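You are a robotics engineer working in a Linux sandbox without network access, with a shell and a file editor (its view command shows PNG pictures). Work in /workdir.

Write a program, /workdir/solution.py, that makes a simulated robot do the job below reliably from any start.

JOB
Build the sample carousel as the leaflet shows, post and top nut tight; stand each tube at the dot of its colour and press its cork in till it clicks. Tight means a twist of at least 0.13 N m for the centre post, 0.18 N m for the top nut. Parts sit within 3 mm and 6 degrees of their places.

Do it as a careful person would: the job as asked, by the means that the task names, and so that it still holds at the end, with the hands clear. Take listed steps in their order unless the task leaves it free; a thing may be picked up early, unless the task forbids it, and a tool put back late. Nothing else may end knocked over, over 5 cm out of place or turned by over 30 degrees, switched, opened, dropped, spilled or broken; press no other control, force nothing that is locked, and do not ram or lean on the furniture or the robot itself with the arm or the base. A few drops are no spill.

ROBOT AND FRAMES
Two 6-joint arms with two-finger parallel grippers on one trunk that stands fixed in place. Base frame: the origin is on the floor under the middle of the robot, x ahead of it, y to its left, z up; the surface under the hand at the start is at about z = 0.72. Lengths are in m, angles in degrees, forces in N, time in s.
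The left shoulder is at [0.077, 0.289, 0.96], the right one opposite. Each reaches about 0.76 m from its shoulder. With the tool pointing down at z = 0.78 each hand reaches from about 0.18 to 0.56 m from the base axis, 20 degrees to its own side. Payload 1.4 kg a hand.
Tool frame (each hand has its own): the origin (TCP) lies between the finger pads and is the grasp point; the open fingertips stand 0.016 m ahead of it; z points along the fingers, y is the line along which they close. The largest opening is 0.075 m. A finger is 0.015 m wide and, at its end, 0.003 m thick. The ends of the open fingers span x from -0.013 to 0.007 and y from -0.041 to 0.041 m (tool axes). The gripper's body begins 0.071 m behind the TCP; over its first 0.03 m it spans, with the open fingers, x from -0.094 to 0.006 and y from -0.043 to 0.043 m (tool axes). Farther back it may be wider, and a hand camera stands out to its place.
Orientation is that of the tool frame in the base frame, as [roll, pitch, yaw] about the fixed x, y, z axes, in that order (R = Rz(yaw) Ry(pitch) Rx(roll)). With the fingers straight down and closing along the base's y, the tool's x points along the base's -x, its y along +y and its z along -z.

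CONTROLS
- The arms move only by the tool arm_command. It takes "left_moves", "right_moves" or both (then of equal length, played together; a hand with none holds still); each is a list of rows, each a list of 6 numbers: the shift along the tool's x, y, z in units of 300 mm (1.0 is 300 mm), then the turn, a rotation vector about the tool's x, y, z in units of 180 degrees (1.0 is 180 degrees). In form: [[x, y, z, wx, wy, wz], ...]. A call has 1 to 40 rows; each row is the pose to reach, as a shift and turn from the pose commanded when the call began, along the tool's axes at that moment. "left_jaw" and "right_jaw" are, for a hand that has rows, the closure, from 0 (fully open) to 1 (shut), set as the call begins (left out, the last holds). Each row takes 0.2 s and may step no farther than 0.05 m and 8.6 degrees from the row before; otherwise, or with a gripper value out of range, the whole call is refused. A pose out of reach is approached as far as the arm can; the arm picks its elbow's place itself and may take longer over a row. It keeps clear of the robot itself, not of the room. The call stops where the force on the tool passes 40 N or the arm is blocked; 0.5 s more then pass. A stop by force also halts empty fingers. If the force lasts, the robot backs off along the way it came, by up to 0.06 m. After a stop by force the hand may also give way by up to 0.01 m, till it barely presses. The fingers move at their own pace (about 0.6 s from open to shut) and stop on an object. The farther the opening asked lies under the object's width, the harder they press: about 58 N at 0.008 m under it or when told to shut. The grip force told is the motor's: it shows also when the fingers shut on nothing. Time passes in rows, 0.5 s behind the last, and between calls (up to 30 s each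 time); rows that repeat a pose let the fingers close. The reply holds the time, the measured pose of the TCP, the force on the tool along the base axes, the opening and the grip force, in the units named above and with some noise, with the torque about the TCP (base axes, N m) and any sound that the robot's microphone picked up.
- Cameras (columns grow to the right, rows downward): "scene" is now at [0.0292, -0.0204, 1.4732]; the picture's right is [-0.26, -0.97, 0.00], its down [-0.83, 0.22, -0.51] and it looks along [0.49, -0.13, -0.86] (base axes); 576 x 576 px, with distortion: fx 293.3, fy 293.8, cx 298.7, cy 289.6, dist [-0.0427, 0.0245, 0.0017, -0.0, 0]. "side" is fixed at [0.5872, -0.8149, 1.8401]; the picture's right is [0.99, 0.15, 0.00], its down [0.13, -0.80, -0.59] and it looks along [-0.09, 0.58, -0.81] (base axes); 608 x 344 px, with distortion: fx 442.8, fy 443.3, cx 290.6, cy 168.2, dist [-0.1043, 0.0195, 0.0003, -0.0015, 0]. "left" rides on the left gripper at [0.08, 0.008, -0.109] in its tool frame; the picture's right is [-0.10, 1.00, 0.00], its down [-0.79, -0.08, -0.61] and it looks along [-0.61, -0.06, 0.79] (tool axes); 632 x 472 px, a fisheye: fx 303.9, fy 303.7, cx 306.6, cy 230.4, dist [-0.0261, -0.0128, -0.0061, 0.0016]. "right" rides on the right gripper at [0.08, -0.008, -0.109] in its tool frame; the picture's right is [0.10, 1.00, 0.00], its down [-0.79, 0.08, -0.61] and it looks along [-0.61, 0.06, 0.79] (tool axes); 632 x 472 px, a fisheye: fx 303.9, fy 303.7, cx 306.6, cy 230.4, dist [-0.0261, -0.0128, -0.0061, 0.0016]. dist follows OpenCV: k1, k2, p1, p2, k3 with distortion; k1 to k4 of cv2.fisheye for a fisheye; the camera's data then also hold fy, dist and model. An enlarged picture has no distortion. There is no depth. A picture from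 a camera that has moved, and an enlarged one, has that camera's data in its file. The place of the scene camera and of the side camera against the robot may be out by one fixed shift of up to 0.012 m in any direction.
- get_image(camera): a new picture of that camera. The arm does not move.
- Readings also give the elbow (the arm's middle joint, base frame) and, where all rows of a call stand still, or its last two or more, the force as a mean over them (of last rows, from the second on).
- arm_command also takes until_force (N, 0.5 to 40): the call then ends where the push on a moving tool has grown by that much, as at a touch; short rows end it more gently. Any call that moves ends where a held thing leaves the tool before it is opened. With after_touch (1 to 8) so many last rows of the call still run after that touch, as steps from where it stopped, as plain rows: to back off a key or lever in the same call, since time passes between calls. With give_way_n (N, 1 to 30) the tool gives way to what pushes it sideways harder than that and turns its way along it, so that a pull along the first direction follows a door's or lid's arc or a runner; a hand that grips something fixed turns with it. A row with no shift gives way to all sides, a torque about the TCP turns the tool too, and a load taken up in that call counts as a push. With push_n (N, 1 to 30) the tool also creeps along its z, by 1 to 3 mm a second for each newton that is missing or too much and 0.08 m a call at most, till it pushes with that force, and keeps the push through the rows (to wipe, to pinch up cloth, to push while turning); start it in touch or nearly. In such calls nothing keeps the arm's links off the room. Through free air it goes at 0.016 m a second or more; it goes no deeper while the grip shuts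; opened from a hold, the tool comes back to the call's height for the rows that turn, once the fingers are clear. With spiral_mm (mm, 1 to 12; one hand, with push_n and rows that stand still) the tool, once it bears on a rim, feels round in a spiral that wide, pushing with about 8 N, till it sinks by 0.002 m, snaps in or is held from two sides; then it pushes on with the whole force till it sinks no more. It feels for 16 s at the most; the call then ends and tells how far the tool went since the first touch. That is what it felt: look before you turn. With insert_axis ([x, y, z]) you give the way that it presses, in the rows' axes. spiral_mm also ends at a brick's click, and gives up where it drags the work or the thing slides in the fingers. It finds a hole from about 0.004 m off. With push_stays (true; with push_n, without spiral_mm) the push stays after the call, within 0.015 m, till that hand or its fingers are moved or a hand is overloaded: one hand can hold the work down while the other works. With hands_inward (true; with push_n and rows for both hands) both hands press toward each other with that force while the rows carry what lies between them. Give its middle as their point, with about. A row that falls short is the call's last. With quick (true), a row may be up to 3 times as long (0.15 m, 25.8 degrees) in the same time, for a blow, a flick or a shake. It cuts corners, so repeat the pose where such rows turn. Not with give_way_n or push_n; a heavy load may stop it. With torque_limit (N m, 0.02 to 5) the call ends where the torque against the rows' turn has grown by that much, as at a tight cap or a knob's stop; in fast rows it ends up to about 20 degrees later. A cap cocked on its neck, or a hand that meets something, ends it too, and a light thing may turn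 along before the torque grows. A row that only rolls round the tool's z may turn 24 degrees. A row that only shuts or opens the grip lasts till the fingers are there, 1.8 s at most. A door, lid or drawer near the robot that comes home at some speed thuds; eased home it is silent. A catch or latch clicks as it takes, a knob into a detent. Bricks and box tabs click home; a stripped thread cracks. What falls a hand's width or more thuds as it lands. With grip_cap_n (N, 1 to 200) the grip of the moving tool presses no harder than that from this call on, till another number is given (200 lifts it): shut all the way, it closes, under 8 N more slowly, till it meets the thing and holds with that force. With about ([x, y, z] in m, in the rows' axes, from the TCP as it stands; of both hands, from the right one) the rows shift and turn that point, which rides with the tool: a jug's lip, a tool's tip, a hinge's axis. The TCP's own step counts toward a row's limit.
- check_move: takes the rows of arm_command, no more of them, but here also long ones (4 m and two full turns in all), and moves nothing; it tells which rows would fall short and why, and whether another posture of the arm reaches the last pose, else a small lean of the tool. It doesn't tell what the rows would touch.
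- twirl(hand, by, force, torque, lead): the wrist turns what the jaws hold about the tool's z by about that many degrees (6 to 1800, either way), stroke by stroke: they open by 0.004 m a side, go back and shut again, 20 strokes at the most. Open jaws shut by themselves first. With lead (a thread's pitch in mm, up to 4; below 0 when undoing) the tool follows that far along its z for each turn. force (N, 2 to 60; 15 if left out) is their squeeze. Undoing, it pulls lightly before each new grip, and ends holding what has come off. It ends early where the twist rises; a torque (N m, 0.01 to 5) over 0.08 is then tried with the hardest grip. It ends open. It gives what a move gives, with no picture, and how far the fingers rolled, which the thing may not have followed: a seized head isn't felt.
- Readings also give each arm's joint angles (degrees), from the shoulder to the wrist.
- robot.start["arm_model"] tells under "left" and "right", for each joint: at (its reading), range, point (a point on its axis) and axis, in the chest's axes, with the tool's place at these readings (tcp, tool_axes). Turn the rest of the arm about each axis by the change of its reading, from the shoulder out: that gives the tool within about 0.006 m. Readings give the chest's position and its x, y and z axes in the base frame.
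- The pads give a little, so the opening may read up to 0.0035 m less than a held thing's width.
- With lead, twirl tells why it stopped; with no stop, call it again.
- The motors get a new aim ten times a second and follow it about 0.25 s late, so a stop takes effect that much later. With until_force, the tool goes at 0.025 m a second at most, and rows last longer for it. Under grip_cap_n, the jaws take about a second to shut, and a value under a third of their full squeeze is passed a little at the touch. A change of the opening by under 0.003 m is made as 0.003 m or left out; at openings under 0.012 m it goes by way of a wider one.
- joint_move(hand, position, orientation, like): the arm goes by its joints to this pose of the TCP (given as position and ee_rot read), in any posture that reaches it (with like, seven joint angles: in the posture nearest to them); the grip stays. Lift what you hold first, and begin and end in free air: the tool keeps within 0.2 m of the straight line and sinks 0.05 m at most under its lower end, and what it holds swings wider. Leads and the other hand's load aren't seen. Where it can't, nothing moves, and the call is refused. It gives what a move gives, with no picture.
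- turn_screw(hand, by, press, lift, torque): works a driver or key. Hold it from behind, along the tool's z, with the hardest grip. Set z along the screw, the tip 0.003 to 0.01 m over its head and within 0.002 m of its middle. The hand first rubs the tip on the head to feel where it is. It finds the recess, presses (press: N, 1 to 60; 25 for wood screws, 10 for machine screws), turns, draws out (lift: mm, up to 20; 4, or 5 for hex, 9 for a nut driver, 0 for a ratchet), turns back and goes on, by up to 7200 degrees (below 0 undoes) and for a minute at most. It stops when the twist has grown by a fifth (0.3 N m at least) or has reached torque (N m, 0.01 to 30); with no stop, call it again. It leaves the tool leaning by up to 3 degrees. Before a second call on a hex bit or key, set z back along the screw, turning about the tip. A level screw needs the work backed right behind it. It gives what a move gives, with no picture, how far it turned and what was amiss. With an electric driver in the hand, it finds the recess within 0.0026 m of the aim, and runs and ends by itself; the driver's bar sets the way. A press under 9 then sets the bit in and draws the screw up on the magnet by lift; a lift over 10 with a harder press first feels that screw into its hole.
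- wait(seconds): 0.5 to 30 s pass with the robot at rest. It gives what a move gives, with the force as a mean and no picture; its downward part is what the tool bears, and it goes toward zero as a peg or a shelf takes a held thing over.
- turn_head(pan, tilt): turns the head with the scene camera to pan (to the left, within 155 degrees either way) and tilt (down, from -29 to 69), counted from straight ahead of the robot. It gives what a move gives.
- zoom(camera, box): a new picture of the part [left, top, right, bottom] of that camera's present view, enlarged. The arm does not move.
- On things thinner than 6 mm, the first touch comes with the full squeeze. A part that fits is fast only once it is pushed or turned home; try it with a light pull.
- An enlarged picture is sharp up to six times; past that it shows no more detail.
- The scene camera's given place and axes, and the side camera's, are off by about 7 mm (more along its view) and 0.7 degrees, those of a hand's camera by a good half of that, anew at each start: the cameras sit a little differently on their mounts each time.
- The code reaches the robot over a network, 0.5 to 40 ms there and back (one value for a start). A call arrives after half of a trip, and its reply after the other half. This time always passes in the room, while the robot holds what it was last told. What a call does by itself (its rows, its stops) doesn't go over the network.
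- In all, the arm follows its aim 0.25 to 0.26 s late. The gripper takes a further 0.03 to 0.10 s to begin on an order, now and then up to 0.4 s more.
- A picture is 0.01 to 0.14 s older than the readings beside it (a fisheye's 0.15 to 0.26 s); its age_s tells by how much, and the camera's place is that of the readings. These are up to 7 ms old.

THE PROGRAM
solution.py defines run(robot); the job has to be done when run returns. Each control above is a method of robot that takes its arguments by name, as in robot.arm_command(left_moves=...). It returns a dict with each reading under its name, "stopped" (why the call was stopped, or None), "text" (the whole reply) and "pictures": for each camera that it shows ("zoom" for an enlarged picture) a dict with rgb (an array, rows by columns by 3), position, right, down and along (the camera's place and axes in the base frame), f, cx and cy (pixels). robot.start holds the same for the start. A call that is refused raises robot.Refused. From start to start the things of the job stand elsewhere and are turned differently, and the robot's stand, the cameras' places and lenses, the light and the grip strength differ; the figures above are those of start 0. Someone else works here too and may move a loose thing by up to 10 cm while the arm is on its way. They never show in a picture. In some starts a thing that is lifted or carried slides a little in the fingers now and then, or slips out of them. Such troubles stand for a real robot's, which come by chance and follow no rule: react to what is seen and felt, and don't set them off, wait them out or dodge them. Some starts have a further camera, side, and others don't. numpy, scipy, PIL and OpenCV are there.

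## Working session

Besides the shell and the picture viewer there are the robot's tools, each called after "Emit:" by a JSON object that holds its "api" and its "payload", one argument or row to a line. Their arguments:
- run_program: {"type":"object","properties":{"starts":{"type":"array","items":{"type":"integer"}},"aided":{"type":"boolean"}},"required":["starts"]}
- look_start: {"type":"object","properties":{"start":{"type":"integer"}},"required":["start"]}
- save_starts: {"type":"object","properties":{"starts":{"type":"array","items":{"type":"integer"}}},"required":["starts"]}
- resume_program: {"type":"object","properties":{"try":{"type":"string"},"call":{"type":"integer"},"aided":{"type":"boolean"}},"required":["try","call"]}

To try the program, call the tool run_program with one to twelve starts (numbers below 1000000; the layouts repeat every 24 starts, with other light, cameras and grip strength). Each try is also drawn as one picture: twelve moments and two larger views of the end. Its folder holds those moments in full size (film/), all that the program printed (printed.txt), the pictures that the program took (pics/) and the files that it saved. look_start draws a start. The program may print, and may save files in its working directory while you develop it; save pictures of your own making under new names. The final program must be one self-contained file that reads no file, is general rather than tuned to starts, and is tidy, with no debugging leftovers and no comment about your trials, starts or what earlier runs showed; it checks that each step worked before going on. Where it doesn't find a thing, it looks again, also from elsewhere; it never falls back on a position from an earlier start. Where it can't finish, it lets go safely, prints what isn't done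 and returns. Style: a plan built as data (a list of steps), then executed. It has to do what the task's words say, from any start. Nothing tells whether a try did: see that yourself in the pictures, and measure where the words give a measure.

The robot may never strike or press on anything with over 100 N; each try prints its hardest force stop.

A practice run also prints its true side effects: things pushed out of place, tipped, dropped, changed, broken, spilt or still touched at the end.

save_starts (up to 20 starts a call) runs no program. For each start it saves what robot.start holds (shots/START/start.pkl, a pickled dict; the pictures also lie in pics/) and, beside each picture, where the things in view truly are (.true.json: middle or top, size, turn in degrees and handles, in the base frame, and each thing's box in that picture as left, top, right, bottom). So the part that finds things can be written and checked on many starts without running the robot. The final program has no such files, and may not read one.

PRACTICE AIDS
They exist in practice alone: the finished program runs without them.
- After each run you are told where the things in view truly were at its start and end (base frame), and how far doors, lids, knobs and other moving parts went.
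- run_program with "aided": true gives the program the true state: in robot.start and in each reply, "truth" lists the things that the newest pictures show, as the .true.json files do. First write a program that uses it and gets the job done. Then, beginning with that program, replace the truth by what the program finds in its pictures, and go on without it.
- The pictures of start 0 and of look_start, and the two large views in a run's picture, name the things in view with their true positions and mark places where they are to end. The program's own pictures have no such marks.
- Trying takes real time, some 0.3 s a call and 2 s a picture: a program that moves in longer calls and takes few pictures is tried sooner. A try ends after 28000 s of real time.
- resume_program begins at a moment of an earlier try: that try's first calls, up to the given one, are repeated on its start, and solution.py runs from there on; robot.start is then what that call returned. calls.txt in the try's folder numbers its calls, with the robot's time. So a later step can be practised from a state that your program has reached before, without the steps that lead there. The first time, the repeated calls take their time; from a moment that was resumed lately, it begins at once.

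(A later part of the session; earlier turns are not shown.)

```bash
cd /workdir && cat src/25_shapes.py src/30_calibration.py src/40_world.py
```

```text
# ---------------------------------------------------------------------------
# The parts, and fitting their outlines to pictures
# ---------------------------------------------------------------------------

TABLE = 0.72
BASE_TOP, DOT_CIRCLE, POCKET_CIRCLE = 0.02, 0.079, 0.052
HUES = {"green": 125, "yellow": 48, "red": 0, "purple": 275, "orange": 25, "blue": 220, "pink": 335}
COLOURS = list(HUES)


@dataclass(frozen=True)
class Shape:
    """A turned part: (radius, height) along its outside from the foot up, and flat rings (x, y, z, radius)."""

    profile: tuple
    rings: tuple = ()
    clear_above: float = 1.0
    holes: tuple = ()

    @property
    def height(self):
        return self.profile[-1][1]

    @property
    def radius(self):
        return max(r for r, _ in self.profile)

    def drums(self):
        """(radius, foot, top) of the cylinders that lie within the part."""
        return [(min(r0, r1), z0, z1) for (r0, z0), (r1, z1) in zip(self.profile, self.profile[1:]) if z1 > z0]

    def hull(self, pose, margin=0.0):
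        r = self.radius + margin
        return carry(pose, np.r_[ring(r, -margin, 12), ring(r, self.height + margin, 12)])

    def outline(self, eye, spacing=0.002):
        """Points on the edges as seen from eye, and the directions of these edges."""
        points, directions = [], []
        for x, y, z, r in [(0, 0, z, r) for r, z in self.profile] + list(self.rings + self.holes):
            circle = ring(1.0, 0, int(np.clip(2 * np.pi * r / spacing, 12, 60)))
            points.append(r * circle + [x, y, z])
            directions.append(np.cross(UP, circle))
        for (r0, z0), (r1, z1) in zip(self.profile, self.profile[1:]):
            if z1 - z0 < 2 * spacing:
                continue
            cosine = (r0 + (r1 - r0) * (eye[2] - z0) / (z1 - z0)) / max(length(eye[:2]), 1e-6)
            steps = np.linspace(0, 1, int((z1 - z0) / spacing) + 2)[1:-1, None]
            for side in (-1, 1) if abs(cosine) < 1 else ():
                out = toward(heading(eye) + side * math.degrees(math.acos(cosine)))
                foot, top = r0 * out + z0 * UP, r1 * out + z1 * UP
                points.append(foot + steps * (top - foot))
                directions.append(np.tile(unit(top - foot), (len(steps), 1)))
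        return np.concatenate(points), np.concatenate(directions)

    def hides(self, pose, points, eye, swell=-0.0002):
        """Which points of the room the part, standing at pose, hides from eye."""
        start = carry(inverse(pose), points)
        way = carry(inverse(pose), eye) - start
        way[np.abs(way[:, 2]) < 1e-9, 2] = 1e-9
        nearest = -(start[:, :2] * way[:, :2]).sum(1) / ((way[:, :2] ** 2).sum(1) + 1e-12)
        hidden = np.zeros(len(start), bool)
        for radius, foot, top in self.drums():
            levels = np.array([[foot + 1e-5], [min(top, self.clear_above) - 1e-5]])
            ends = np.sort((levels - start[:, 2]) / way[:, 2], axis=0).clip(0, 1)
            closest = start[:, :2] + nearest.clip(*ends)[:, None] * way[:, :2]
            hits = (ends[1] > ends[0]) & (np.linalg.norm(closest, axis=1) < radius + swell)
            for x, y, _, bore in self.holes:
                hits &= np.linalg.norm(start[:, :2] + ends[..., None] * way[:, :2] - [x, y], axis=2).max(0) > bore - swell
            hidden |= hits
        return hidden


@dataclass
class Stack:
    """Parts that are fixed to each other, as pairs of shape and pose."""

    parts: list

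    def outline(self, eye):
        outlines = [(T, *shape.outline(carry(inverse(T), eye))) for shape, T in self.parts]
        return (np.concatenate([carry(T, points) for T, points, _ in outlines]),
                np.concatenate([directions @ T[:3, :3].T for T, _, directions in outlines]))

    def hides(self, pose, points, eye):
        return np.any([shape.hides(pose @ T, points, eye) for shape, T in self.parts], axis=0)


def seven(circle, z, radius):
    return tuple((*point, radius) for point in ring(circle, z, 7))


def millimetres(*pairs):
    return tuple((radius / 1000, height / 1000) for radius, height in pairs)


BASE = Shape(millimetres((89.7, 0), (89.7, 20)),
             seven(DOT_CIRCLE, BASE_TOP, 0.0085) + seven(POCKET_CIRCLE, BASE_TOP, 0.0132))
POST = Shape(millimetres((10.95, 0), (10.95, 50), (2.9, 50), (2.9, 75.45), (2, 77)))
DISC = Shape(millimetres((71.7, 0), (71.7, 6), (10.4, 6), (10.4, 18)),
             ((0, 0, 0.018, 0.0034),), holes=seven(POCKET_CIRCLE, 0.006, 0.01365))
NUT = Shape(millimetres((10, 0), (10, 12), (15, 17), (15, 30), (12, 34)))
TUBE = Shape(millimetres((12.5, 0), (12.7, 24.8), (12.7, 61.7), (12.5, 95)), ((0, 0, 0.0788, 0.0107),), 0.0788)
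CORK = Shape(millimetres((9.2, 0), (10.3, 2.7), (10.3, 12), (15, 12), (15, 24.5), (13.5, 26)))
FINISHED_CAROUSEL = Shape(millimetres((72, 0), (72, 123)))

FINGER_LENGTH = np.array([-110, -52, -36, -20, -9, 0, 8, 14, 16]) / 1000
FINGER_BACK = np.array([-94, -94, -50, -30.7, -23.4, -17.6, -10.4, -4.9, -3]) / 1000
FINGER_THICKNESS = np.array([26, 26, 17.9, 11.1, 7.1, 5.8, 4.2, 3.2, 2.8]) / 1000
FINGER_FRONT, BODY_FRONT = 0.005, -0.056


@dataclass
class Fingers:
    """The fingers' outline in the tool's frame, as the hand's own camera sees it."""

    opening: float

    def outline(self, eye):
        outer = np.c_[np.full(6, FINGER_FRONT), FINGER_THICKNESS[2:-1], FINGER_LENGTH[2:-1]]
        inner = np.c_[FINGER_BACK[3:-1], np.zeros(5), FINGER_LENGTH[3:-1]]
        tip = np.array([[FINGER_FRONT, 0.0022, 0.015], [FINGER_FRONT, 0.0003, 0.015]])
        lines = [(line + [0, self.opening / 2, 0]) * [1, side, 1] for line in (outer, inner, tip) for side in (-1, 1)]
        pieces = [piece for line in lines for piece in zip(line, line[1:])]
        return (np.concatenate([np.linspace(a, b, 8)[1:-1] for a, b in pieces]),
                np.repeat([unit(b - a) for a, b in pieces], 6, axis=0))

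    def hides(self, pose, points, eye):
        return np.zeros(len(points), bool)


def gripper_hides(view, points, margin=0.002):
    """Which points of the room lie behind the fingers or the body of the hand that took the view."""
    eye = (inverse(view.tool) @ view.camera)[:3, 3]
    rays = unit(carry(inverse(view.tool), points) - eye)
    depths = np.arange(0.07, 0.19, 0.003)
    x, y, z = (eye + rays[:, None] * depths[:, None]).T
    before = depths[:, None] < np.linalg.norm(points - view.camera[:3, 3], axis=1) - margin
    aside = np.abs(y) - view.opening / 2
    finger = (aside > -margin / 2) & (aside < np.interp(z, FINGER_LENGTH, FINGER_THICKNESS) + margin)
    within = (x < FINGER_FRONT + margin) & (x > np.interp(z, FINGER_LENGTH, FINGER_BACK) - margin)
    return (before & within & (z < FINGER_LENGTH[-1] + margin) & (finger | (z < BODY_FRONT))).any(0)


def doubled(normals):
    x, y = normals[..., 0], normals[..., 1]
    return np.stack([x * x - y * y, 2 * x * y], -1)


def seen_outline(shape, pose, view, others=()):
    """The outline points that the view shows: in the part's frame, as pixels, and their normals there."""
    eye = view.camera[:3, 3]
    local, directions = shape.outline(carry(inverse(pose), eye))
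    points = carry(pose, local)
    pixels = view.project(points)
    along = view.project(carry(pose, local + 1e-4 * directions)) - pixels
    keep = view.shows(pixels, 4) & ~shape.hides(pose, points, eye)
    for other in others:
        keep &= ~other.shape.hides(other.pose, points, eye, 0.0008)
    if view.tool is not None:
        keep &= ~gripper_hides(view, points)
    return local[keep], pixels[keep], unit(along[keep, ::-1] * [1, -1])


def pixels_per_metre(view, point):
    return view.focal[0] / length(point - view.camera[:3, 3])


def search(shape, pose, views, radius, others=(), across=UP):
    """The pose, shifted across a direction by up to radius, whose outline meets the most edges; and how well."""
    step = max(0.0008, radius / 20)
    shifts = np.mgrid[-radius:radius + 1e-6:step, -radius:radius + 1e-6:step, 0:1].reshape(3, -1).T
    shifts = shifts @ aligning(UP, unit(across)).T
    total, count = -0.05 * np.linalg.norm(shifts, axis=1) / radius, 0.2
    for view in views:
        local, _, normals = seen_outline(shape, pose, view, others)
        if len(local) >= 15:
            edges = view.edges(max(1, round(0.6 * step * pixels_per_metre(view, pose[:3, 3]))))
            moved = view.project(carry(pose, local) + shifts[:, None])
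            total, count = total + (sample(edges, moved) * doubled(normals)).sum(2).mean(1), count + 1
    return shifted(pose, shifts[total.argmax()]), total.max() / count


def nearest_edges(image, pixels, normals, reach):
    """How far along each normal the best edge within reach lies, and how steep it is."""
    steps = np.arange(-reach - 1.5, reach + 1.6, 0.5)
    profiles = sample(image, pixels[:, None] + steps[:, None] * normals[:, None])
    slopes = np.linalg.norm(profiles[:, 2:] - profiles[:, :-2], axis=2)
    before, at, after = slopes[:, :-2], slopes[:, 1:-1], slopes[:, 2:]
    crests = np.sqrt(at) * (at >= np.maximum(before, after)) * np.exp(-(steps[2:-2] / reach) ** 2)
    best = np.arange(len(pixels)), crests.argmax(1)
    fine = (before[best] - after[best]) / np.minimum(2 * (before[best] - 2 * at[best] + after[best]), -1e-6)
    return steps[2:-2][best[1]] + 0.5 * fine.clip(-1, 1), at[best] * (crests[best] > 0)


def on_edges(shape, pose, view, others):
    """For each outline point that the view shows, how well it lies along an edge (up to 1), and its normal."""
    _, pixels, normals = seen_outline(shape, pose, view, others)
    edges = view.edges(max(1, round(0.0003 * pixels_per_metre(view, pose[:3, 3]))))
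    return (sample(edges, pixels) * doubled(normals)).sum(1), normals


def agreement(shape, pose, views, others=()):
    """How much of the outline lies along edges, counted for the direction in which the least of it does."""
    shares = []
    for marks, normals in (on_edges(shape, pose, view, others) for view in views):
        if len(marks) >= 15:
            weights = (normals @ ring(1.0, 0, 24)[:12, :2].T) ** 4
            shares.append((marks @ weights / (weights.sum(0) + 1)).min())
    return float(np.mean(shares)) if shares else 0.0


def fit(shape, pose, views, doubt, others=(), reaches=(0.002, 0.0012, 0.0007, 0.0005), prior=None):
    """Moves the pose until the outline lies on the views' edges; also tells its agreement with them.

    doubt is how far off the prior, or else the pose, may be: three shifts and three turns in the part's axes.
    """
    first = pose if prior is None else prior
    for reach in np.repeat(reaches, 2):
        stiffness = np.diag(1 / np.square(doubt))
        pull = stiffness @ twist_of(inverse(pose) @ first)
        for view in views:
            local, pixels, normals = seen_outline(shape, pose, view, others)
            if len(local) < 15:
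                continue
            scale = pixels_per_metre(view, pose[:3, 3])
            image = view.smooth(max(1.0, round(0.00025 * scale, 0)))
            offsets, steepness = nearest_edges(image, pixels, normals, max(reach * scale, 1.5))
            effect = np.stack([((view.project(carry(pose @ nudge(e), local)) - pixels) * normals).sum(1)
                               for e in 1e-5 * np.eye(6)], 1) / 1e-5
            clear = np.clip(steepness - 1, 0, 2) / 2
            weights = clear / (1 + (2.5 * offsets / (reach * scale)) ** 2) * 30 / len(local) / (0.0002 * scale) ** 2
            stiffness += effect.T @ (effect * weights[:, None])
            pull += effect.T @ (offsets * weights)
        pose = pose @ nudge(np.linalg.solve(stiffness, pull))
    return pose, agreement(shape, pose, views, others)


def sight(shape, guesses, view, radius, doubt, others=()):
    """Pose and agreement of a part that lies within radius of one of the guesses; doubt(pose) is as for fit.

    The first guess is the likeliest, and wins where another agrees only a little better.
    """
    across = view.camera[:3, 3] - guesses[0][:3, 3]
    found = [(*search(shape, guess, [view], radius, others, across), guess) for guess in guesses]
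    fits = [fit(shape, pose, [view], doubt(guess), others, prior=guess)
            for pose, _, guess in found[:1] + sorted(found[1:], key=lambda result: -result[1])[:3]]
    best = max(fits, key=lambda result: result[1])
    return best if best[1] > fits[0][1] + 0.04 else fits[0]


def right_way_round(shape, pose, middle, view, doubt, others):
    """Of a lying part's two directions, the one for which the view shows more edges and lacks fewer."""
    other_way = sight(shape, [turned(pose, about(UP, 180), carry(pose, middle * UP))], view, 0.005, doubt, others)[0]
    return max(pose, other_way, key=lambda either: (on_edges(shape, either, view, others)[0] - 0.35).sum())


# ---------------------------------------------------------------------------
# Calibration: the base's dots show where each hand's camera truly is
# ---------------------------------------------------------------------------

class Plan:
    """A level grid over the table, onto which pictures are laid."""

    def __init__(self, low, high, cell):
        self.low, self.cell = np.array(low, float), cell
        self.xy = np.moveaxis(np.mgrid[low[0]:high[0]:cell, low[1]:high[1]:cell], 0, -1)

    def points(self, z):
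        return np.dstack([self.xy, np.full(self.xy.shape[:2], z)])

    def picture(self, view, z):
        """The view as if all that it shows lay at height z, and the cells that it covers."""
        pixels = view.project(self.points(z)).astype(np.float32)
        return sample(view.smooth(0.6), pixels), view.shows(pixels, 3)

    def place(self, cell, z):
        return np.r_[self.low + np.multiply(cell, self.cell), z]


def dot_candidates(view, z):
    """Places and hues of the coloured spots of about a dot's size."""
    plan = Plan((0.1, -0.5), (0.85, 0.5), 0.0015)
    image, covered = plan.picture(view, z)
    inner, outer = (cv2.GaussianBlur(image, (0, 0), size / plan.cell) for size in (0.004, 0.008))
    contrast = (inner - outer).max(2) / (outer.mean(2) + 20)
    hue, saturation = hue_saturation(inner)
    cells = peaks(contrast * covered * (saturation > 0.15), 7, 0.05)[:150]
    return np.array([plan.place(cell, z) for cell in cells]).reshape(-1, 3), hue[tuple(cells.T)]


def spot_base(view):
    """A rough pose of the base from its ring of coloured dots, or None."""
    spots, hues = dot_candidates(view, TABLE + BASE_TOP)
    dots = ring(DOT_CIRCLE, BASE_TOP, 7)
    places, pattern = spots[:, 0] + 1j * spots[:, 1], dots[:, 0] + 1j * dots[:, 1]
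    off_hue = np.abs(wrap(hues - np.array(list(HUES.values()))[:, None]))
    best_score, best = 3.2, None
    for (k, i), (m, j) in itertools.combinations(np.argwhere(off_hue < 22), 2):
        if (m - k) % 7 not in (2, 3, 4, 5):
            continue
        scale = (places[j] - places[i]) / (pattern[m] - pattern[k])
        if abs(abs(scale) - 1) < 0.15:
            expected = places[i] + scale * (pattern - pattern[k])
            match = 1 - (np.abs(expected[:, None] - places) / 0.014) ** 2 - (off_hue / 35) ** 2
< truncated lines 307-355 >
...nks[-1] @ hand.mount

    def news(self, hand, read):
        """How much a look from a read pose would tell."""
        rows = self.effect(hand, read)[0]
        return np.linalg.slogdet(np.eye(6) + rows @ self.covariance @ rows.T)[1]

    def add(self, hand, read, sighting):
        self.sightings.append((hand, read, sighting))
        for _ in range(4):
            stiffness, pull, misses = np.diag(self.DOUBT ** -2.0), -self.state / self.DOUBT ** 2, []
            for viewer, viewpoint, seen in self.sightings:
                rows, camera = self.effect(viewer, viewpoint)
                miss = twist_of(inverse(camera @ seen) @ self.base) / self.NOISE
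                stiffness += rows.T @ rows
                pull += rows.T @ miss
                misses.append(length(miss))
            self.covariance = np.linalg.inv(stiffness)
            self.state += self.covariance @ pull
            for viewer, twists in zip(self.hands, self.state[:-6].reshape(2, 7, 6)):
                viewer.flaws = np.array([nudge(twist) for twist in twists])
        if max(misses) > 20:
            raise Trouble("the base has moved between two looks")


def locate_fingers(hand, views):
    """Finds where the camera sits on the hand: in the mean of several views only the fingers stay sharp."""
    mean = copy.copy(hand.lens)
    mean.rgb = (255 * np.mean([np.sqrt(view.rgb / 255) for view in views], axis=0)).astype(np.uint8)
    mean.camera, mean.smoothed, mean.edge_fields = hand.mount, {}, {}
    fingers = Fingers(views[0].opening)
    fits = [fit(fingers, search(fingers, frame(p=z * UP), [mean], 0.014)[0], [mean], [0.004] * 3 + [0.006] * 3)
            for z in (-0.006, 0, 0.006)]
    pose, share = max(fits, key=lambda result: result[1])
    if share < 0.2:
        raise Trouble(f"the {hand.side} camera does not show the fingers")
    hand.eye = inverse(pose) @ hand.mount


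# ---------------------------------------------------------------------------
# What stands where, and ways for the hands that touch none of it
# ---------------------------------------------------------------------------

SHOULDER_PLATE = np.array([[-0.11, -0.425, 0.815], [0.145, 0.425, 0.85]])
BOARDS_BEHIND, BOARDS_TOP = 0.135, 0.995  # the leaflet and a second board lean away behind the base
OVER_ALL = TABLE + 0.16
GRAZE = 0.004  # heights are known so well that this much room above things is counted in addition


@dataclass(eq=False)
class Thing:
    kind: str
    shape: Shape
    pose: np.ndarray
    placed: bool = False
    examined: bool = False

    @property
    def place(self):
        return self.pose[:3, 3]

    @property
    def upright(self):
        return self.pose[2, 2] > 0.9

    def balls(self, pose):
        """Spheres (x, y, z, radius) that stand for the part when it is carried or lies."""
        radius, height = self.shape.radius, self.shape.height
        if radius > height:
            return np.c_[carry(pose, np.r_[ring(radius - 0.003, 0.003, 20), [0.003 * UP]]), np.full(21, 0.003)]
        heights = np.linspace(radius, max(radius, height - radius), 5)
        return np.c_[carry(pose, heights[:, None] * UP), np.full(5, radius)]

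    def posts(self):
        """Upright cylinders (x, y, radius, top) that enclose the part where it is."""
        if self.upright:
            return [(*self.place[:2], radius, self.place[2] + top) for radius, _, top in self.shape.drums()]
        return [(x, y, radius + 0.001, z + radius) for x, y, z, radius in self.balls(self.pose)]

    def overlaps(self, other):
        mine, theirs = np.array(self.posts()), np.array(other.posts())
        apart = np.linalg.norm(mine[:, None, :2] - theirs[:, :2], axis=2) - mine[:, 2:3] - theirs[:, 2]
        return apart.min() < -0.008


@lru_cache
def gripper_balls(opening):
    """Spheres (x, y, z, radius) in the tool's frame that stand for fingers, body, wrist and camera."""
    balls = [(x, y, -0.085, 0.02) for x in (-0.012, -0.044, -0.076) for y in (-0.028, 0, 0.028)]
    balls += [(x, y, -0.072, 0.016) for x in (-0.012, -0.044, -0.076) for y in (-0.072, -0.05, 0.05, 0.072)]
    balls += [(-0.044, 0, -0.125, 0.038), (0.087, 0, -0.116, 0.02), (0.055, 0, -0.118, 0.01), (0.03, 0, -0.118, 0.01)]
    for z in (0.0145, 0.007, -0.001, -0.011, -0.024, -0.04, -0.06):
        radius = np.interp(z, FINGER_LENGTH, FINGER_THICKNESS) / 2
        for x in np.linspace(FINGER_FRONT - radius, np.interp(z, FINGER_LENGTH, FINGER_BACK) + radius, 4):
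            balls += [(x, side * (opening / 2 + radius), z, radius) for side in (-1, 1)]
    return np.array(balls)


def arm_balls(links, pose, gripper):
    """Spheres that stand for forearm, wrist motors and gripper."""
    elbow, wrist, side, roll = (T[:3, 3] for T in links[2:6])
    centres = np.r_[np.linspace(elbow, wrist, 5)[2:], [side, roll, carry(links[4], 0.07 * UP)]]
    return np.r_[np.c_[centres, [0.042] * 5 + [0.038]], np.c_[carry(pose, gripper[:, :3]), gripper[:, 3]]]


def parking(hand):
    """The read pose in which a hand waits."""
    return frame(tool_axes(-15 * hand.sign, 0), [0.22, hand.sign * 0.26, 0.98])


def route(hand, A, B):
    """Poses from A to B, swinging round the shoulder, eased at both ends; without A."""
    def coordinates(T):
        bearing = hand.bearing(T[:3, 3])
        R = about(UP, -bearing) @ T[:3, :3] @ tool_axes(0, 0)
        return np.r_[bearing, length((T[:3, 3] - hand.root)[:2]), T[2, 3],
                     Rotation.from_matrix(R).as_euler("ZYX", degrees=True)]

    def between(share):
        bearing, radius, z, *angles = a + share * (b - a)
        R = about(UP, bearing) @ Rotation.from_euler("ZYX", angles, degrees=True).as_matrix() @ tool_axes(0, 0)
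        return frame(R, np.r_[(hand.root + radius * toward(bearing))[:2], z])

    if max(gap(A, B)) < 1e-4:
        return []
    a, b = coordinates(A), coordinates(B)
    shares = np.linspace(0, 1, 9)
    coarse = [between(share) for share in shares]
    swings = np.abs(np.diff([hand.joints(pose) for pose in coarse], axis=0)).max(1).clip(0, 30)
    rows = np.cumsum([0] + [max(*np.divide(gap(P, Q), (0.04, 7.5)), swing / 10, 1e-3)
                            for P, Q, swing in zip(coarse, coarse[1:], swings)])
    pace = np.r_[0.5, np.ones(math.ceil(rows[-1]) - 1), 0.5]
    return [between(share) for share in np.interp(np.cumsum(pace) / pace.sum(), rows / rows[-1], shares)]


def overpasses(start, goal):
    """Corners for ways straight up, across and straight down, ever higher."""
    for height in np.arange(min(start[2, 3], goal[2, 3]), max(start[2, 3], goal[2, 3], 0.96) + 0.03, 0.025):
        yield [shifted(T, max(0.0, height - T[2, 3]) * UP) for T in (start, goal)]


def detours(hand, start, goal):
    """Corners for ways that swerve at random, and at last for those that begin with a return to the parking pose."""
    chance = np.random.default_rng(0)
    for _ in range(200):
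        A, B = (shifted(T, chance.uniform([-0.08, -0.08, 0], [0.05, 0.08, 0.15]) * chance.random()) for T in (start, goal))
        across = route(hand, A, B)
        middle = shifted(across[len(across) // 2], chance.uniform([-0.12, -0.1, -0.03], [0.1, 0.1, 0.14]))
        yield [A, turned(middle, about(UP, chance.uniform(-30, 30)), middle[:3, 3]), B]
    yield from overpasses(parking(hand), goal)


class World:
    """The things on the table and the two hands, of which one is parked while the other works."""

    def __init__(self, hands):
        self.hands = hands
        self.parked_balls = {hand: arm_balls(hand.links(hand.joints(parking(hand))), parking(hand),
                                             gripper_balls(FULL_OPENING)) for hand in hands}
        self.things = []
        self.may_lie, self.misses, self.corked = {"post"}, [], set()
        self.clutter, self.bare = np.zeros((0, 4)), np.zeros((0, 2))
        self.floor, self.outermost, self.boards = OVER_ALL, np.zeros((0, 4)), None
        self.directions = ring(1.0, 0, 8)[:, :2]
        self.extent = 0.6 * self.directions[:, 0] + 0.28 * np.abs(self.directions[:, 1])

    def resting(self, *ignore):
        held = [hand.load for hand in self.hands]
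        return [thing for thing in self.things if thing not in ignore and thing not in held]

    def loose(self, kind):
        return [thing for thing in self.things if thing.kind == kind and not thing.placed]

    def get(self, kind):
        for thing in self.things:
            if thing.kind == kind:
                return thing
        raise Trouble(f"the {kind} is not to be seen")

    def fence(self, table_yaw):
        """Takes the parts' outline, along the table's edges, as the limit beyond which unknown things may stand."""
        self.outermost = np.r_[self.outermost, [post for thing in self.things for post in thing.posts()]]
        self.directions = (ring(1.0, 0, 8) @ about(UP, table_yaw).T)[:, :2]
        self.extent = (self.outermost[:, :2] @ self.directions.T + self.outermost[:, 2:3]).max(0) + [0, 0.04] * 4
        self.floor = TABLE
        if self.boards is None:
            base = self.directions @ self.get("base").place[:2]
            behind = np.argmin(self.extent - base)
            self.boards = self.directions[behind], base[behind] + BOARDS_BEHIND

    def apart(self, balls, ignore=()):
        """Each sphere's distance from the things on the table."""
        posts = np.array([post for thing in self.resting(*ignore) for post in thing.posts()] + list(self.clutter))
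        posts = posts.reshape(-1, 4)
        aside = np.linalg.norm(balls[:, None, :2] - posts[:, :2], axis=2) - posts[:, 2]
        above = balls[:, 2:3] - posts[:, 3] + GRAZE
        distances = np.hypot(aside.clip(0), above.clip(0)) + np.maximum(aside, above).clip(None, 0)
        return distances.min(1, initial=1.0) - balls[:, 3]

    def room(self, balls, ignore=()):
        """Each sphere's distance from the table, the things on it, the boards and the fence."""
        centres, radii = balls[:, :3], balls[:, 3]
        leeway = np.interp(centres[:, 2] - TABLE, [0.02, 0.08, 0.3, 0.34], [0.025, 0.06, 0.06, 0.09])
        shoulders = np.max([self.directions @ hand.root[:2] for hand in self.hands], axis=0)
        limits = np.maximum(self.extent + leeway[:, None], shoulders + 0.08)
        distances = [centres[:, 2] - self.floor + GRAZE, (limits - centres[:, :2] @ self.directions.T).min(1)]
        if self.boards:
            behind, limit = self.boards
            distances.append(np.hypot((limit - centres[:, :2] @ behind).clip(0), (centres[:, 2] - BOARDS_TOP).clip(0)))
        return np.minimum(np.min(distances, axis=0) - radii, self.apart(balls, ignore))

    def own_room(self, hand, balls, links):
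        """The spheres' room from the robot itself, beyond what it insists on. It reckons that by its readings."""
        centres, others = balls[:, :3], self.parked_balls[self.other(hand)]
        shoulder, elbow = links[1][:3, 3], links[2][:3, 3]
        upper_arm = np.r_[np.linspace(hand.root - 0.06 * UP, shoulder, 5), np.linspace(shoulder, elbow, 10)]
        distances = [np.linalg.norm(centres - centres.clip(*SHOULDER_PLATE), axis=1) - 0.018,
                     np.linalg.norm(centres[:, None] - upper_arm, axis=2).min(1) - 0.032,
                     (np.linalg.norm(centres[:, None] - others[:, :3], axis=2) - others[:, 3]).min(1) - 0.027]
        return np.min(distances - balls[:, 3])

    def clearance(self, hand, poses, opening, ignore=(), with_load=False, postures=None, slack=3.0):
        """The least room that the arm has at any of the poses; negative if one leaves its joints too little slack."""
        gripper, all_balls, least = gripper_balls(opening), [], math.inf
        for pose, joints in zip(poses, postures or map(hand.posture, poses)):
            if hand.slack(joints) < slack:
                return -1.0
            balls, links = arm_balls(hand.links(joints, hand.flaws), pose, gripper), hand.links(joints)
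            if with_load and hand.load:
                balls = np.r_[balls, hand.load.balls(pose @ hand.load_pose)]
            as_read = np.c_[carry(links[-1] @ inverse(pose), balls[:, :3]), balls[:, 3]]
            least = min(least, self.own_room(hand, as_read, links))
            all_balls.append(balls)
        return float(min(least, self.room(np.concatenate(all_balls), ignore).min()))

    def other(self, hand):
        return self.hands[self.hands[0] is hand]

    def way(self, hand, goal, opening):
        """Poses that lead to the goal as directly as is well clear of everything; or None."""
        start = hand.pose
        room = partial(self.clearance, hand, opening=opening, with_load=True)

        def no_worse_than(end):
            """A test of the leg next to one end of the way, where room may be short."""
            room_there = partial(room, slack=min(3.0, hand.slack(hand.posture(end)) - 1))
            need = min(0.002, room_there([end]) - 0.002)
            return lambda leg: not leg or room_there(leg) > need

        def ways(all_corners):
            for corners in all_corners:
                if room(corners) > 0:
                    up, *legs, down = (route(hand, A, B) for A, B in zip([start] + corners, corners + [goal]))
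                    across = sum(legs, [])
                    clear = room(corners[:1] + across)
                    if clear > 0 and leaves(up) and arrives(down):
                        yield clear - 0.0001 * len(up + down), up + across + down or [goal]

        if room([goal], slack=0) < -0.01:
            return None
        leaves, arrives = no_worse_than(start), no_worse_than(goal)
        best = best_of(ways(overpasses(start, goal)), 0.014)
        return best_of(itertools.chain([best], ways(detours(hand, start, goal))), 0.006)[1]

    def move(self, hand, goal, opening=None):
        hand.goal = goal
        for _ in range(3):
            poses = self.way(hand, goal, hand.opening if opening is None else opening)
            if poses is None:
                raise Trouble(f"no free way for the {hand.side} hand")
            hand.anchor()
            hand.play([hand.to_read(pose) for pose in poses], opening)
            hand.come_to_rest()
            distance, angle = gap(hand.pose, goal)
            if distance < 0.015 and angle < 4:
                return
        raise Trouble(f"the {hand.side} hand does not get where it should")

    def park(self, hand):
        if gap(hand.read, parking(hand))[0] > 0.02:
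            self.move(hand, parking(hand) @ hand.distortion(parking(hand)))

    def travel(self, hand, goal, opening=None):
        self.park(self.other(hand))
        self.move(hand, goal, opening)


def viewpoint(hand, target, axes, distance, off_axis=12.0):
    """The tool's pose from which its camera sees the target at a distance, off_axis degrees from the fingers' way."""
    sight = axes @ about([0, 1, 0], -off_axis) @ UP
    return frame(axes, target - distance * sight - axes @ hand.eye[:3, 3])
```

```bash
cd /workdir && sed -n 48,105p src/30_calibration.py; cat src/45_survey.py
```

```text
        if abs(abs(scale) - 1) < 0.15:
            expected = places[i] + scale * (pattern - pattern[k])
            match = 1 - (np.abs(expected[:, None] - places) / 0.014) ** 2 - (off_hue / 35) ** 2
            if match.max(1).clip(0).sum() > best_score:
                best_score, best = match.max(1).clip(0).sum(), match
    if best is None or (best.max(1) > 0).sum() < 5:
        return None
    found = best.max(1) > 0
    rays = carry(inverse(view.camera), spots[best.argmax(1)[found]])
    _, turns, shifts, _ = cv2.solvePnPGeneric(dots[found], rays[:, :2] / rays[:, 2:], np.eye(3), None,
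                                              flags=cv2.SOLVEPNP_IPPE)
    poses = [view.camera @ frame(rotation(turn.ravel()), shift.ravel()) for turn, shift in zip(turns, shifts)]
    return max(poses, key=lambda pose: pose[2, 2])


def sight_base(view):
    """The base's pose in the camera's frame, or None."""
    pose = spot_base(view)
    if pose is None:
        return None
    pose, share = fit(BASE, pose, [view], [0.05] * 3 + [0.3] * 3, reaches=(0.004, 0.003, 0.002, 0.001, 0.0005))
    return inverse(view.camera) @ pose if share > 0.45 else None


class Calibration:
    """Small twists of all links of both arms, estimated together with the base's pose."""

    NOISE = np.repeat([0.0007, math.radians(0.1)], 3)
    LINK_DOUBT = np.r_[np.c_[np.full((6, 3), 0.002), np.radians(0.15 + 1.85 * JOINT_AXES)].ravel(),
                       [0.004] * 3, [math.radians(0.5)] * 3]
    DOUBT = np.r_[LINK_DOUBT, LINK_DOUBT, 0.1, 0.1, 1e-4, 1e-4, 1e-4, 0.5]

    def __init__(self, hands, base):
        self.hands, self.sightings = hands, []
        for hand in hands:
            hand.flaws = np.eye(4)
        self.guess = frame(about(UP, heading(base[:3, 0])), [base[0, 3], base[1, 3], TABLE])
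        self.state = np.zeros(len(self.DOUBT))
        self.covariance = np.diag(self.DOUBT ** 2)

    @property
    def base(self):
        return self.guess @ nudge(self.state[-6:])

    def effect(self, hand, read):
        """How the unknowns shift the base as seen from a read pose, in units of the noise; and the camera's pose."""
        links = hand.links(hand.joints(read), hand.flaws)
        first = self.hands.index(hand) * len(self.LINK_DOUBT)
        rows = np.zeros((6, len(self.state)))
        rows[:, first:first + len(self.LINK_DOUBT)] = np.hstack([adjoint(inverse(self.base) @ T) for T in links])
        rows[:, -6:] = -np.eye(6)
        return rows / self.NOISE[:, None], links[-1] @ hand.mount

    def news(self, hand, read):
        """How much a look from a read pose would tell."""
        rows = self.effect(hand, read)[0]
        return np.linalg.slogdet(np.eye(6) + rows @ self.covariance @ rows.T)[1]



# ---------------------------------------------------------------------------
# Finding the loose parts by colour and outline in several views
# ---------------------------------------------------------------------------

@dataclass(frozen=True)
class Kind:
    """How a part looks. tint: logs of its brightness, red over green and yellow over blue, against the table's."""

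    shape: Shape
    tint: tuple
    core: tuple  # radius, foot and top of the region that shows this tint
    count: int = 1
    spread: float = 0.04

    @property
    def middle(self):
        return (self.core[1] + self.core[2]) / 2

    def core_points(self):
        radius, foot, top = self.core
        return np.concatenate([ring(radius, z, 8) for z in np.linspace(foot, top, 3)])

    def likeness(self, tints):
        strength = length(self.tint[1:])
        a, b = unit(self.tint[1:])
        scales = np.array([[1 / 0.5, 0, 0], np.r_[0, a, b] / (self.spread + 0.3 * strength),
                           np.r_[0, -b, a] / (self.spread + 0.08 * strength)], np.float32)
        return np.exp(-0.5 * (((tints - np.float32(self.tint)) @ scales.T) ** 2).sum(-1))


LABELS = {"green": (-0.85, -0.38, 0.29), "yellow": (-0.3, 0.19, 1.05), "red": (-0.85, 0.9, 0.45),
          "purple": (-0.3, 0.33, -0.42), "orange": (-0.5, 0.58, 1.15), "blue": (-0.65, -0.38, -0.72),
          "pink": (-0.05, 0.43, 0.03)}
KINDS = {"disc": Kind(DISC, (0.19, 0.18, 0.34), (0.03, 0.004, 0.006)),
         **{f"{colour} tube": Kind(TUBE, tint, (0.008, 0.033, 0.055)) for colour, tint in LABELS.items()},
         "post": Kind(POST, (0.0, 0.19, 0.75), (0.007, 0.008, 0.044)),
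         "nut": Kind(NUT, (-0.6, 0.27, 0.24), (0.009, 0.016, 0.03)),
         "cork": Kind(CORK, (-0.05, 0.27, 0.45), (0.01, 0.016, 0.024), 7)}
BARE_TABLE = Kind(None, (0, 0.01, 0.02), None, spread=0.1)


def resting_poses(kind, place, step=None):
    """The ways in which a part may stand at a place; with a step in degrees, also those in which it may lie there."""
    foot = np.r_[place[:2], TABLE]
    if kind.shape is DISC:
        return [frame(about(UP, yaw), foot) for yaw in np.arange(0, 360 / 7, 360 / 7 / 12)]
    poses = [frame(p=foot)]
    for yaw in range(0, 360, step) if step else ():
        R = about(UP, yaw) @ about([0, 1, 0], 90)
        poses.append(frame(R, foot + kind.shape.radius * UP - R[:, 2] * kind.middle))
    return poses


def doubt_at_rest(shape, pose):
    """How far a part that rests on the table or in the rack may be from its supposed pose."""
    if pose[2, 2] > 0.9:
        return [0.01, 0.01, 0.002 if shape is TUBE else 0.001, 0.003, 0.003, 0.1 if shape in (BASE, DISC) else 1e-6]
    return [0.001, 0.01, 0.01, 0.2, 0.003, 1e-6]


class Survey:
    """Wide views of the table from several places."""

    def __init__(self, views, base):
        self.plan = Plan(base[:2, 3] - [0.36, 0.5], base[:2, 3] + [0.45, 0.56], 0.003)
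        for view in views:
            self.mask(view)
        cells = self.plan.points(TABLE)
        distance = np.linalg.norm(cells - base[:3, 3], axis=2)
        bare = (distance > 0.105) & (distance < 0.17) & ((cells - base[:3, 3]) @ base[:3, 3] < -0.02)
        for _ in range(2):
            self.views, self.tints = [], []
            for view in views:
                self.add(view, cells[bare][::3])
            bare = (self.likeness(BARE_TABLE, cells) > 0.45) & (distance < 0.4)

    @staticmethod
    def mask(view):
        """Marks the gripper and the dark corners of the lens as blind."""
        pixels = np.moveaxis(np.mgrid[2:view.size[0]:4, 2:view.size[1]:4], 0, -1)
        off_centre = np.linalg.norm(pixels - view.centre, axis=2) > 0.97 * view.focal[0]
        covered = gripper_hides(view, carry(view.camera, view.rays(pixels.reshape(-1, 2))), 0.003)
        view.blind = cv2.resize((off_centre | covered.reshape(off_centre.shape)).T.astype(np.float32), tuple(view.size))

    def add(self, view, bare_points):
        """Takes in a view, its colours measured against those of the bare table."""
        pixels = view.project(bare_points)
        pixels = pixels[view.shows(pixels, 3)]
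        if len(pixels) >= 50:
            logs = np.log(view.smooth(0.8) + 8)
            red, green, blue = np.moveaxis(logs - np.median(sample(logs, pixels), axis=0), 2, 0)
            self.tints.append(np.dstack([(red + green + blue) / 3, red - green, (red + green) / 2 - blue]))
            self.views.append(view)

    def likenesses(self, kind, points):
        """Per view, how much the points look like a kind of part, and whether it shows them."""
        pixels = [view.project(points).astype(np.float32) for view in self.views]
        shown = np.array([view.shows(at, 2) for view, at in zip(self.views, pixels)])
        return np.array([kind.likeness(sample(tints, at)) for tints, at in zip(self.tints, pixels)]) * shown, shown

    def likeness(self, kind, points):
        likenesses, shown = self.likenesses(kind, points)
        return likenesses.sum(0) / (shown.sum(0) + 0.7)

    def candidates(self, kind, height, others):
        """Places at which something at a height over the table has the colour of a kind of part."""
        likeness = self.likeness(kind, self.plan.points(TABLE + height)).astype(np.float32)
        for x, y, radius, _ in (post for other in others for post in other.posts()):
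            likeness[np.linalg.norm(self.plan.xy - [x, y], axis=2) < radius + 0.002] = 0
        inner, outer = (cv2.GaussianBlur(likeness, (0, 0), size * kind.shape.radius / self.plan.cell)
                        for size in (0.5, 1.5))
        cells = peaks(inner - 0.8 * outer, 6, 0.02)[:4 + 2 * kind.count]
        return [self.plan.place(cell, TABLE) for cell in cells]

    def nearest(self, place):
        """The four views that show a place best."""
        return sorted(self.views, key=lambda view: (not view.shows(view.project(place), 20),
                                                    length(view.camera[:3, 3] - place)))[:4]

    def judge(self, kind, poses, others):
        """A mark for a part near one of several poses at one place, and its best pose there."""
        place = poses[0][:3, 3]
        nearest = self.nearest(place)
        results = [search(kind.shape, pose, nearest, 0.007 if kind.shape.height < 0.05 else 0.009, others)
                   for pose in poses]
        pose = max(results, key=lambda result: result[1])[0]
        pose = fit(kind.shape, pose, nearest, doubt_at_rest(kind.shape, pose), others, (0.003, 0.0015))[0]
        edges = search(kind.shape, pose, nearest, 0.0008, others)[1]
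        pose[2, 3] = max(pose[2, 3], place[2])
        return edges * math.sqrt(self.likeness(kind, carry(pose, kind.core_points())).mean()), pose

    def options(self, name, may_lie, others):
        """Mark and thing for each place at which a kind of part may stand or lie."""
        kind = KINDS[name]
        places = self.candidates(kind, kind.middle, others)
        if kind.shape is DISC:  # its rim tells its middle better than its colour does
            places = [search(DISC, frame(p=place), self.nearest(place), 0.04, others)[0][:3, 3] for place in places]
        trials = [resting_poses(kind, place) for place in places]
        if may_lie and kind.shape is not DISC:
            trials += [resting_poses(kind, place, 12)[1:] for place in self.candidates(kind, kind.shape.radius, others)]
        return [(mark, Thing(name, kind.shape, pose)) for mark, pose in (self.judge(kind, poses, others) for poses in trials)]

    def find(self, wanted, others, may_lie, misses):
        """The wanted parts, so many of each kind, with their marks; the best mark wins each place.

        Places at which a closer look has missed a part count for less.
        """
        options = [(mark * 0.5 ** sum(kind == name and length(place - thing.place) < 0.015 for kind, place in misses), thing)
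                   for name in wanted if wanted[name] for mark, thing in self.options(name, name in may_lie, others)]
        found, taken = [], list(others)
        for mark, thing in sorted(options, key=lambda option: -option[0]):
            if sum(other.kind == thing.kind for other, _ in found) < wanted[thing.kind]:
                if mark > 0.04 and not any(map(thing.overlaps, taken)):
                    found.append((thing, mark))
                    taken.append(thing)
        return found

    def table_yaw(self):
        """The direction across the longest straight edge of the bare table."""
        slopes = np.dstack(np.gradient(self.likeness(BARE_TABLE, self.plan.points(TABLE)))).reshape(-1, 2)

        def sharpness(yaw):
            across = toward(yaw)[:2]
            lines = (self.plan.xy @ across).ravel() / (3 * self.plan.cell)
            return np.square(np.bincount((lines - lines.min()).astype(int), slopes @ across)).sum()

        return max(range(-90, 90), key=sharpness)

    def bare(self, things):
        """Places between the parts at which the table is bare or has only a part on it."""
        bare = self.likeness(BARE_TABLE, self.plan.points(TABLE)) > 0.3
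        for x, y, radius, _ in (post for thing in things if thing.shape is not TUBE for post in thing.posts()):
            bare[np.linalg.norm(self.plan.xy - [x, y], axis=2) < radius + 0.015] = True
        cells = cv2.erode(bare.astype(np.uint8), cv2.getStructuringElement(cv2.MORPH_ELLIPSE, (17, 17)))[::3, ::3] > 0
        places, directions = self.plan.xy[::3, ::3][cells], ring(1.0, 0, 36)[:, :2]
        extent = np.max([directions @ thing.place[:2] for thing in things], axis=0)
        return places[(places @ directions.T < extent).all(1)]

    def clutter(self, things):
        """Upright cylinders (x, y, radius, top) over what else stands between the parts, such as the rack."""
        likenesses, shown = self.likenesses(BARE_TABLE, self.plan.points(TABLE))
        taken = (likenesses.max(0) < 0.1) & (shown.sum(0) >= 2)
        distances = [np.linalg.norm(self.plan.xy - thing.place[:2], axis=2) for thing in things]
        taken &= np.min(distances, axis=0) < 0.14
        for x, y, radius, _ in (post for thing in things if thing.shape is not TUBE for post in thing.posts()):
            taken[np.linalg.norm(self.plan.xy - [x, y], axis=2) < radius + 0.006] = False
        cells = cv2.erode(taken.astype(np.uint8), np.ones((7, 7), np.uint8))[::3, ::3] > 0
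        places = self.plan.xy[::3, ::3][cells]
        return np.c_[places, np.full(len(places), 0.014), np.full(len(places), TABLE + 0.032)]
```

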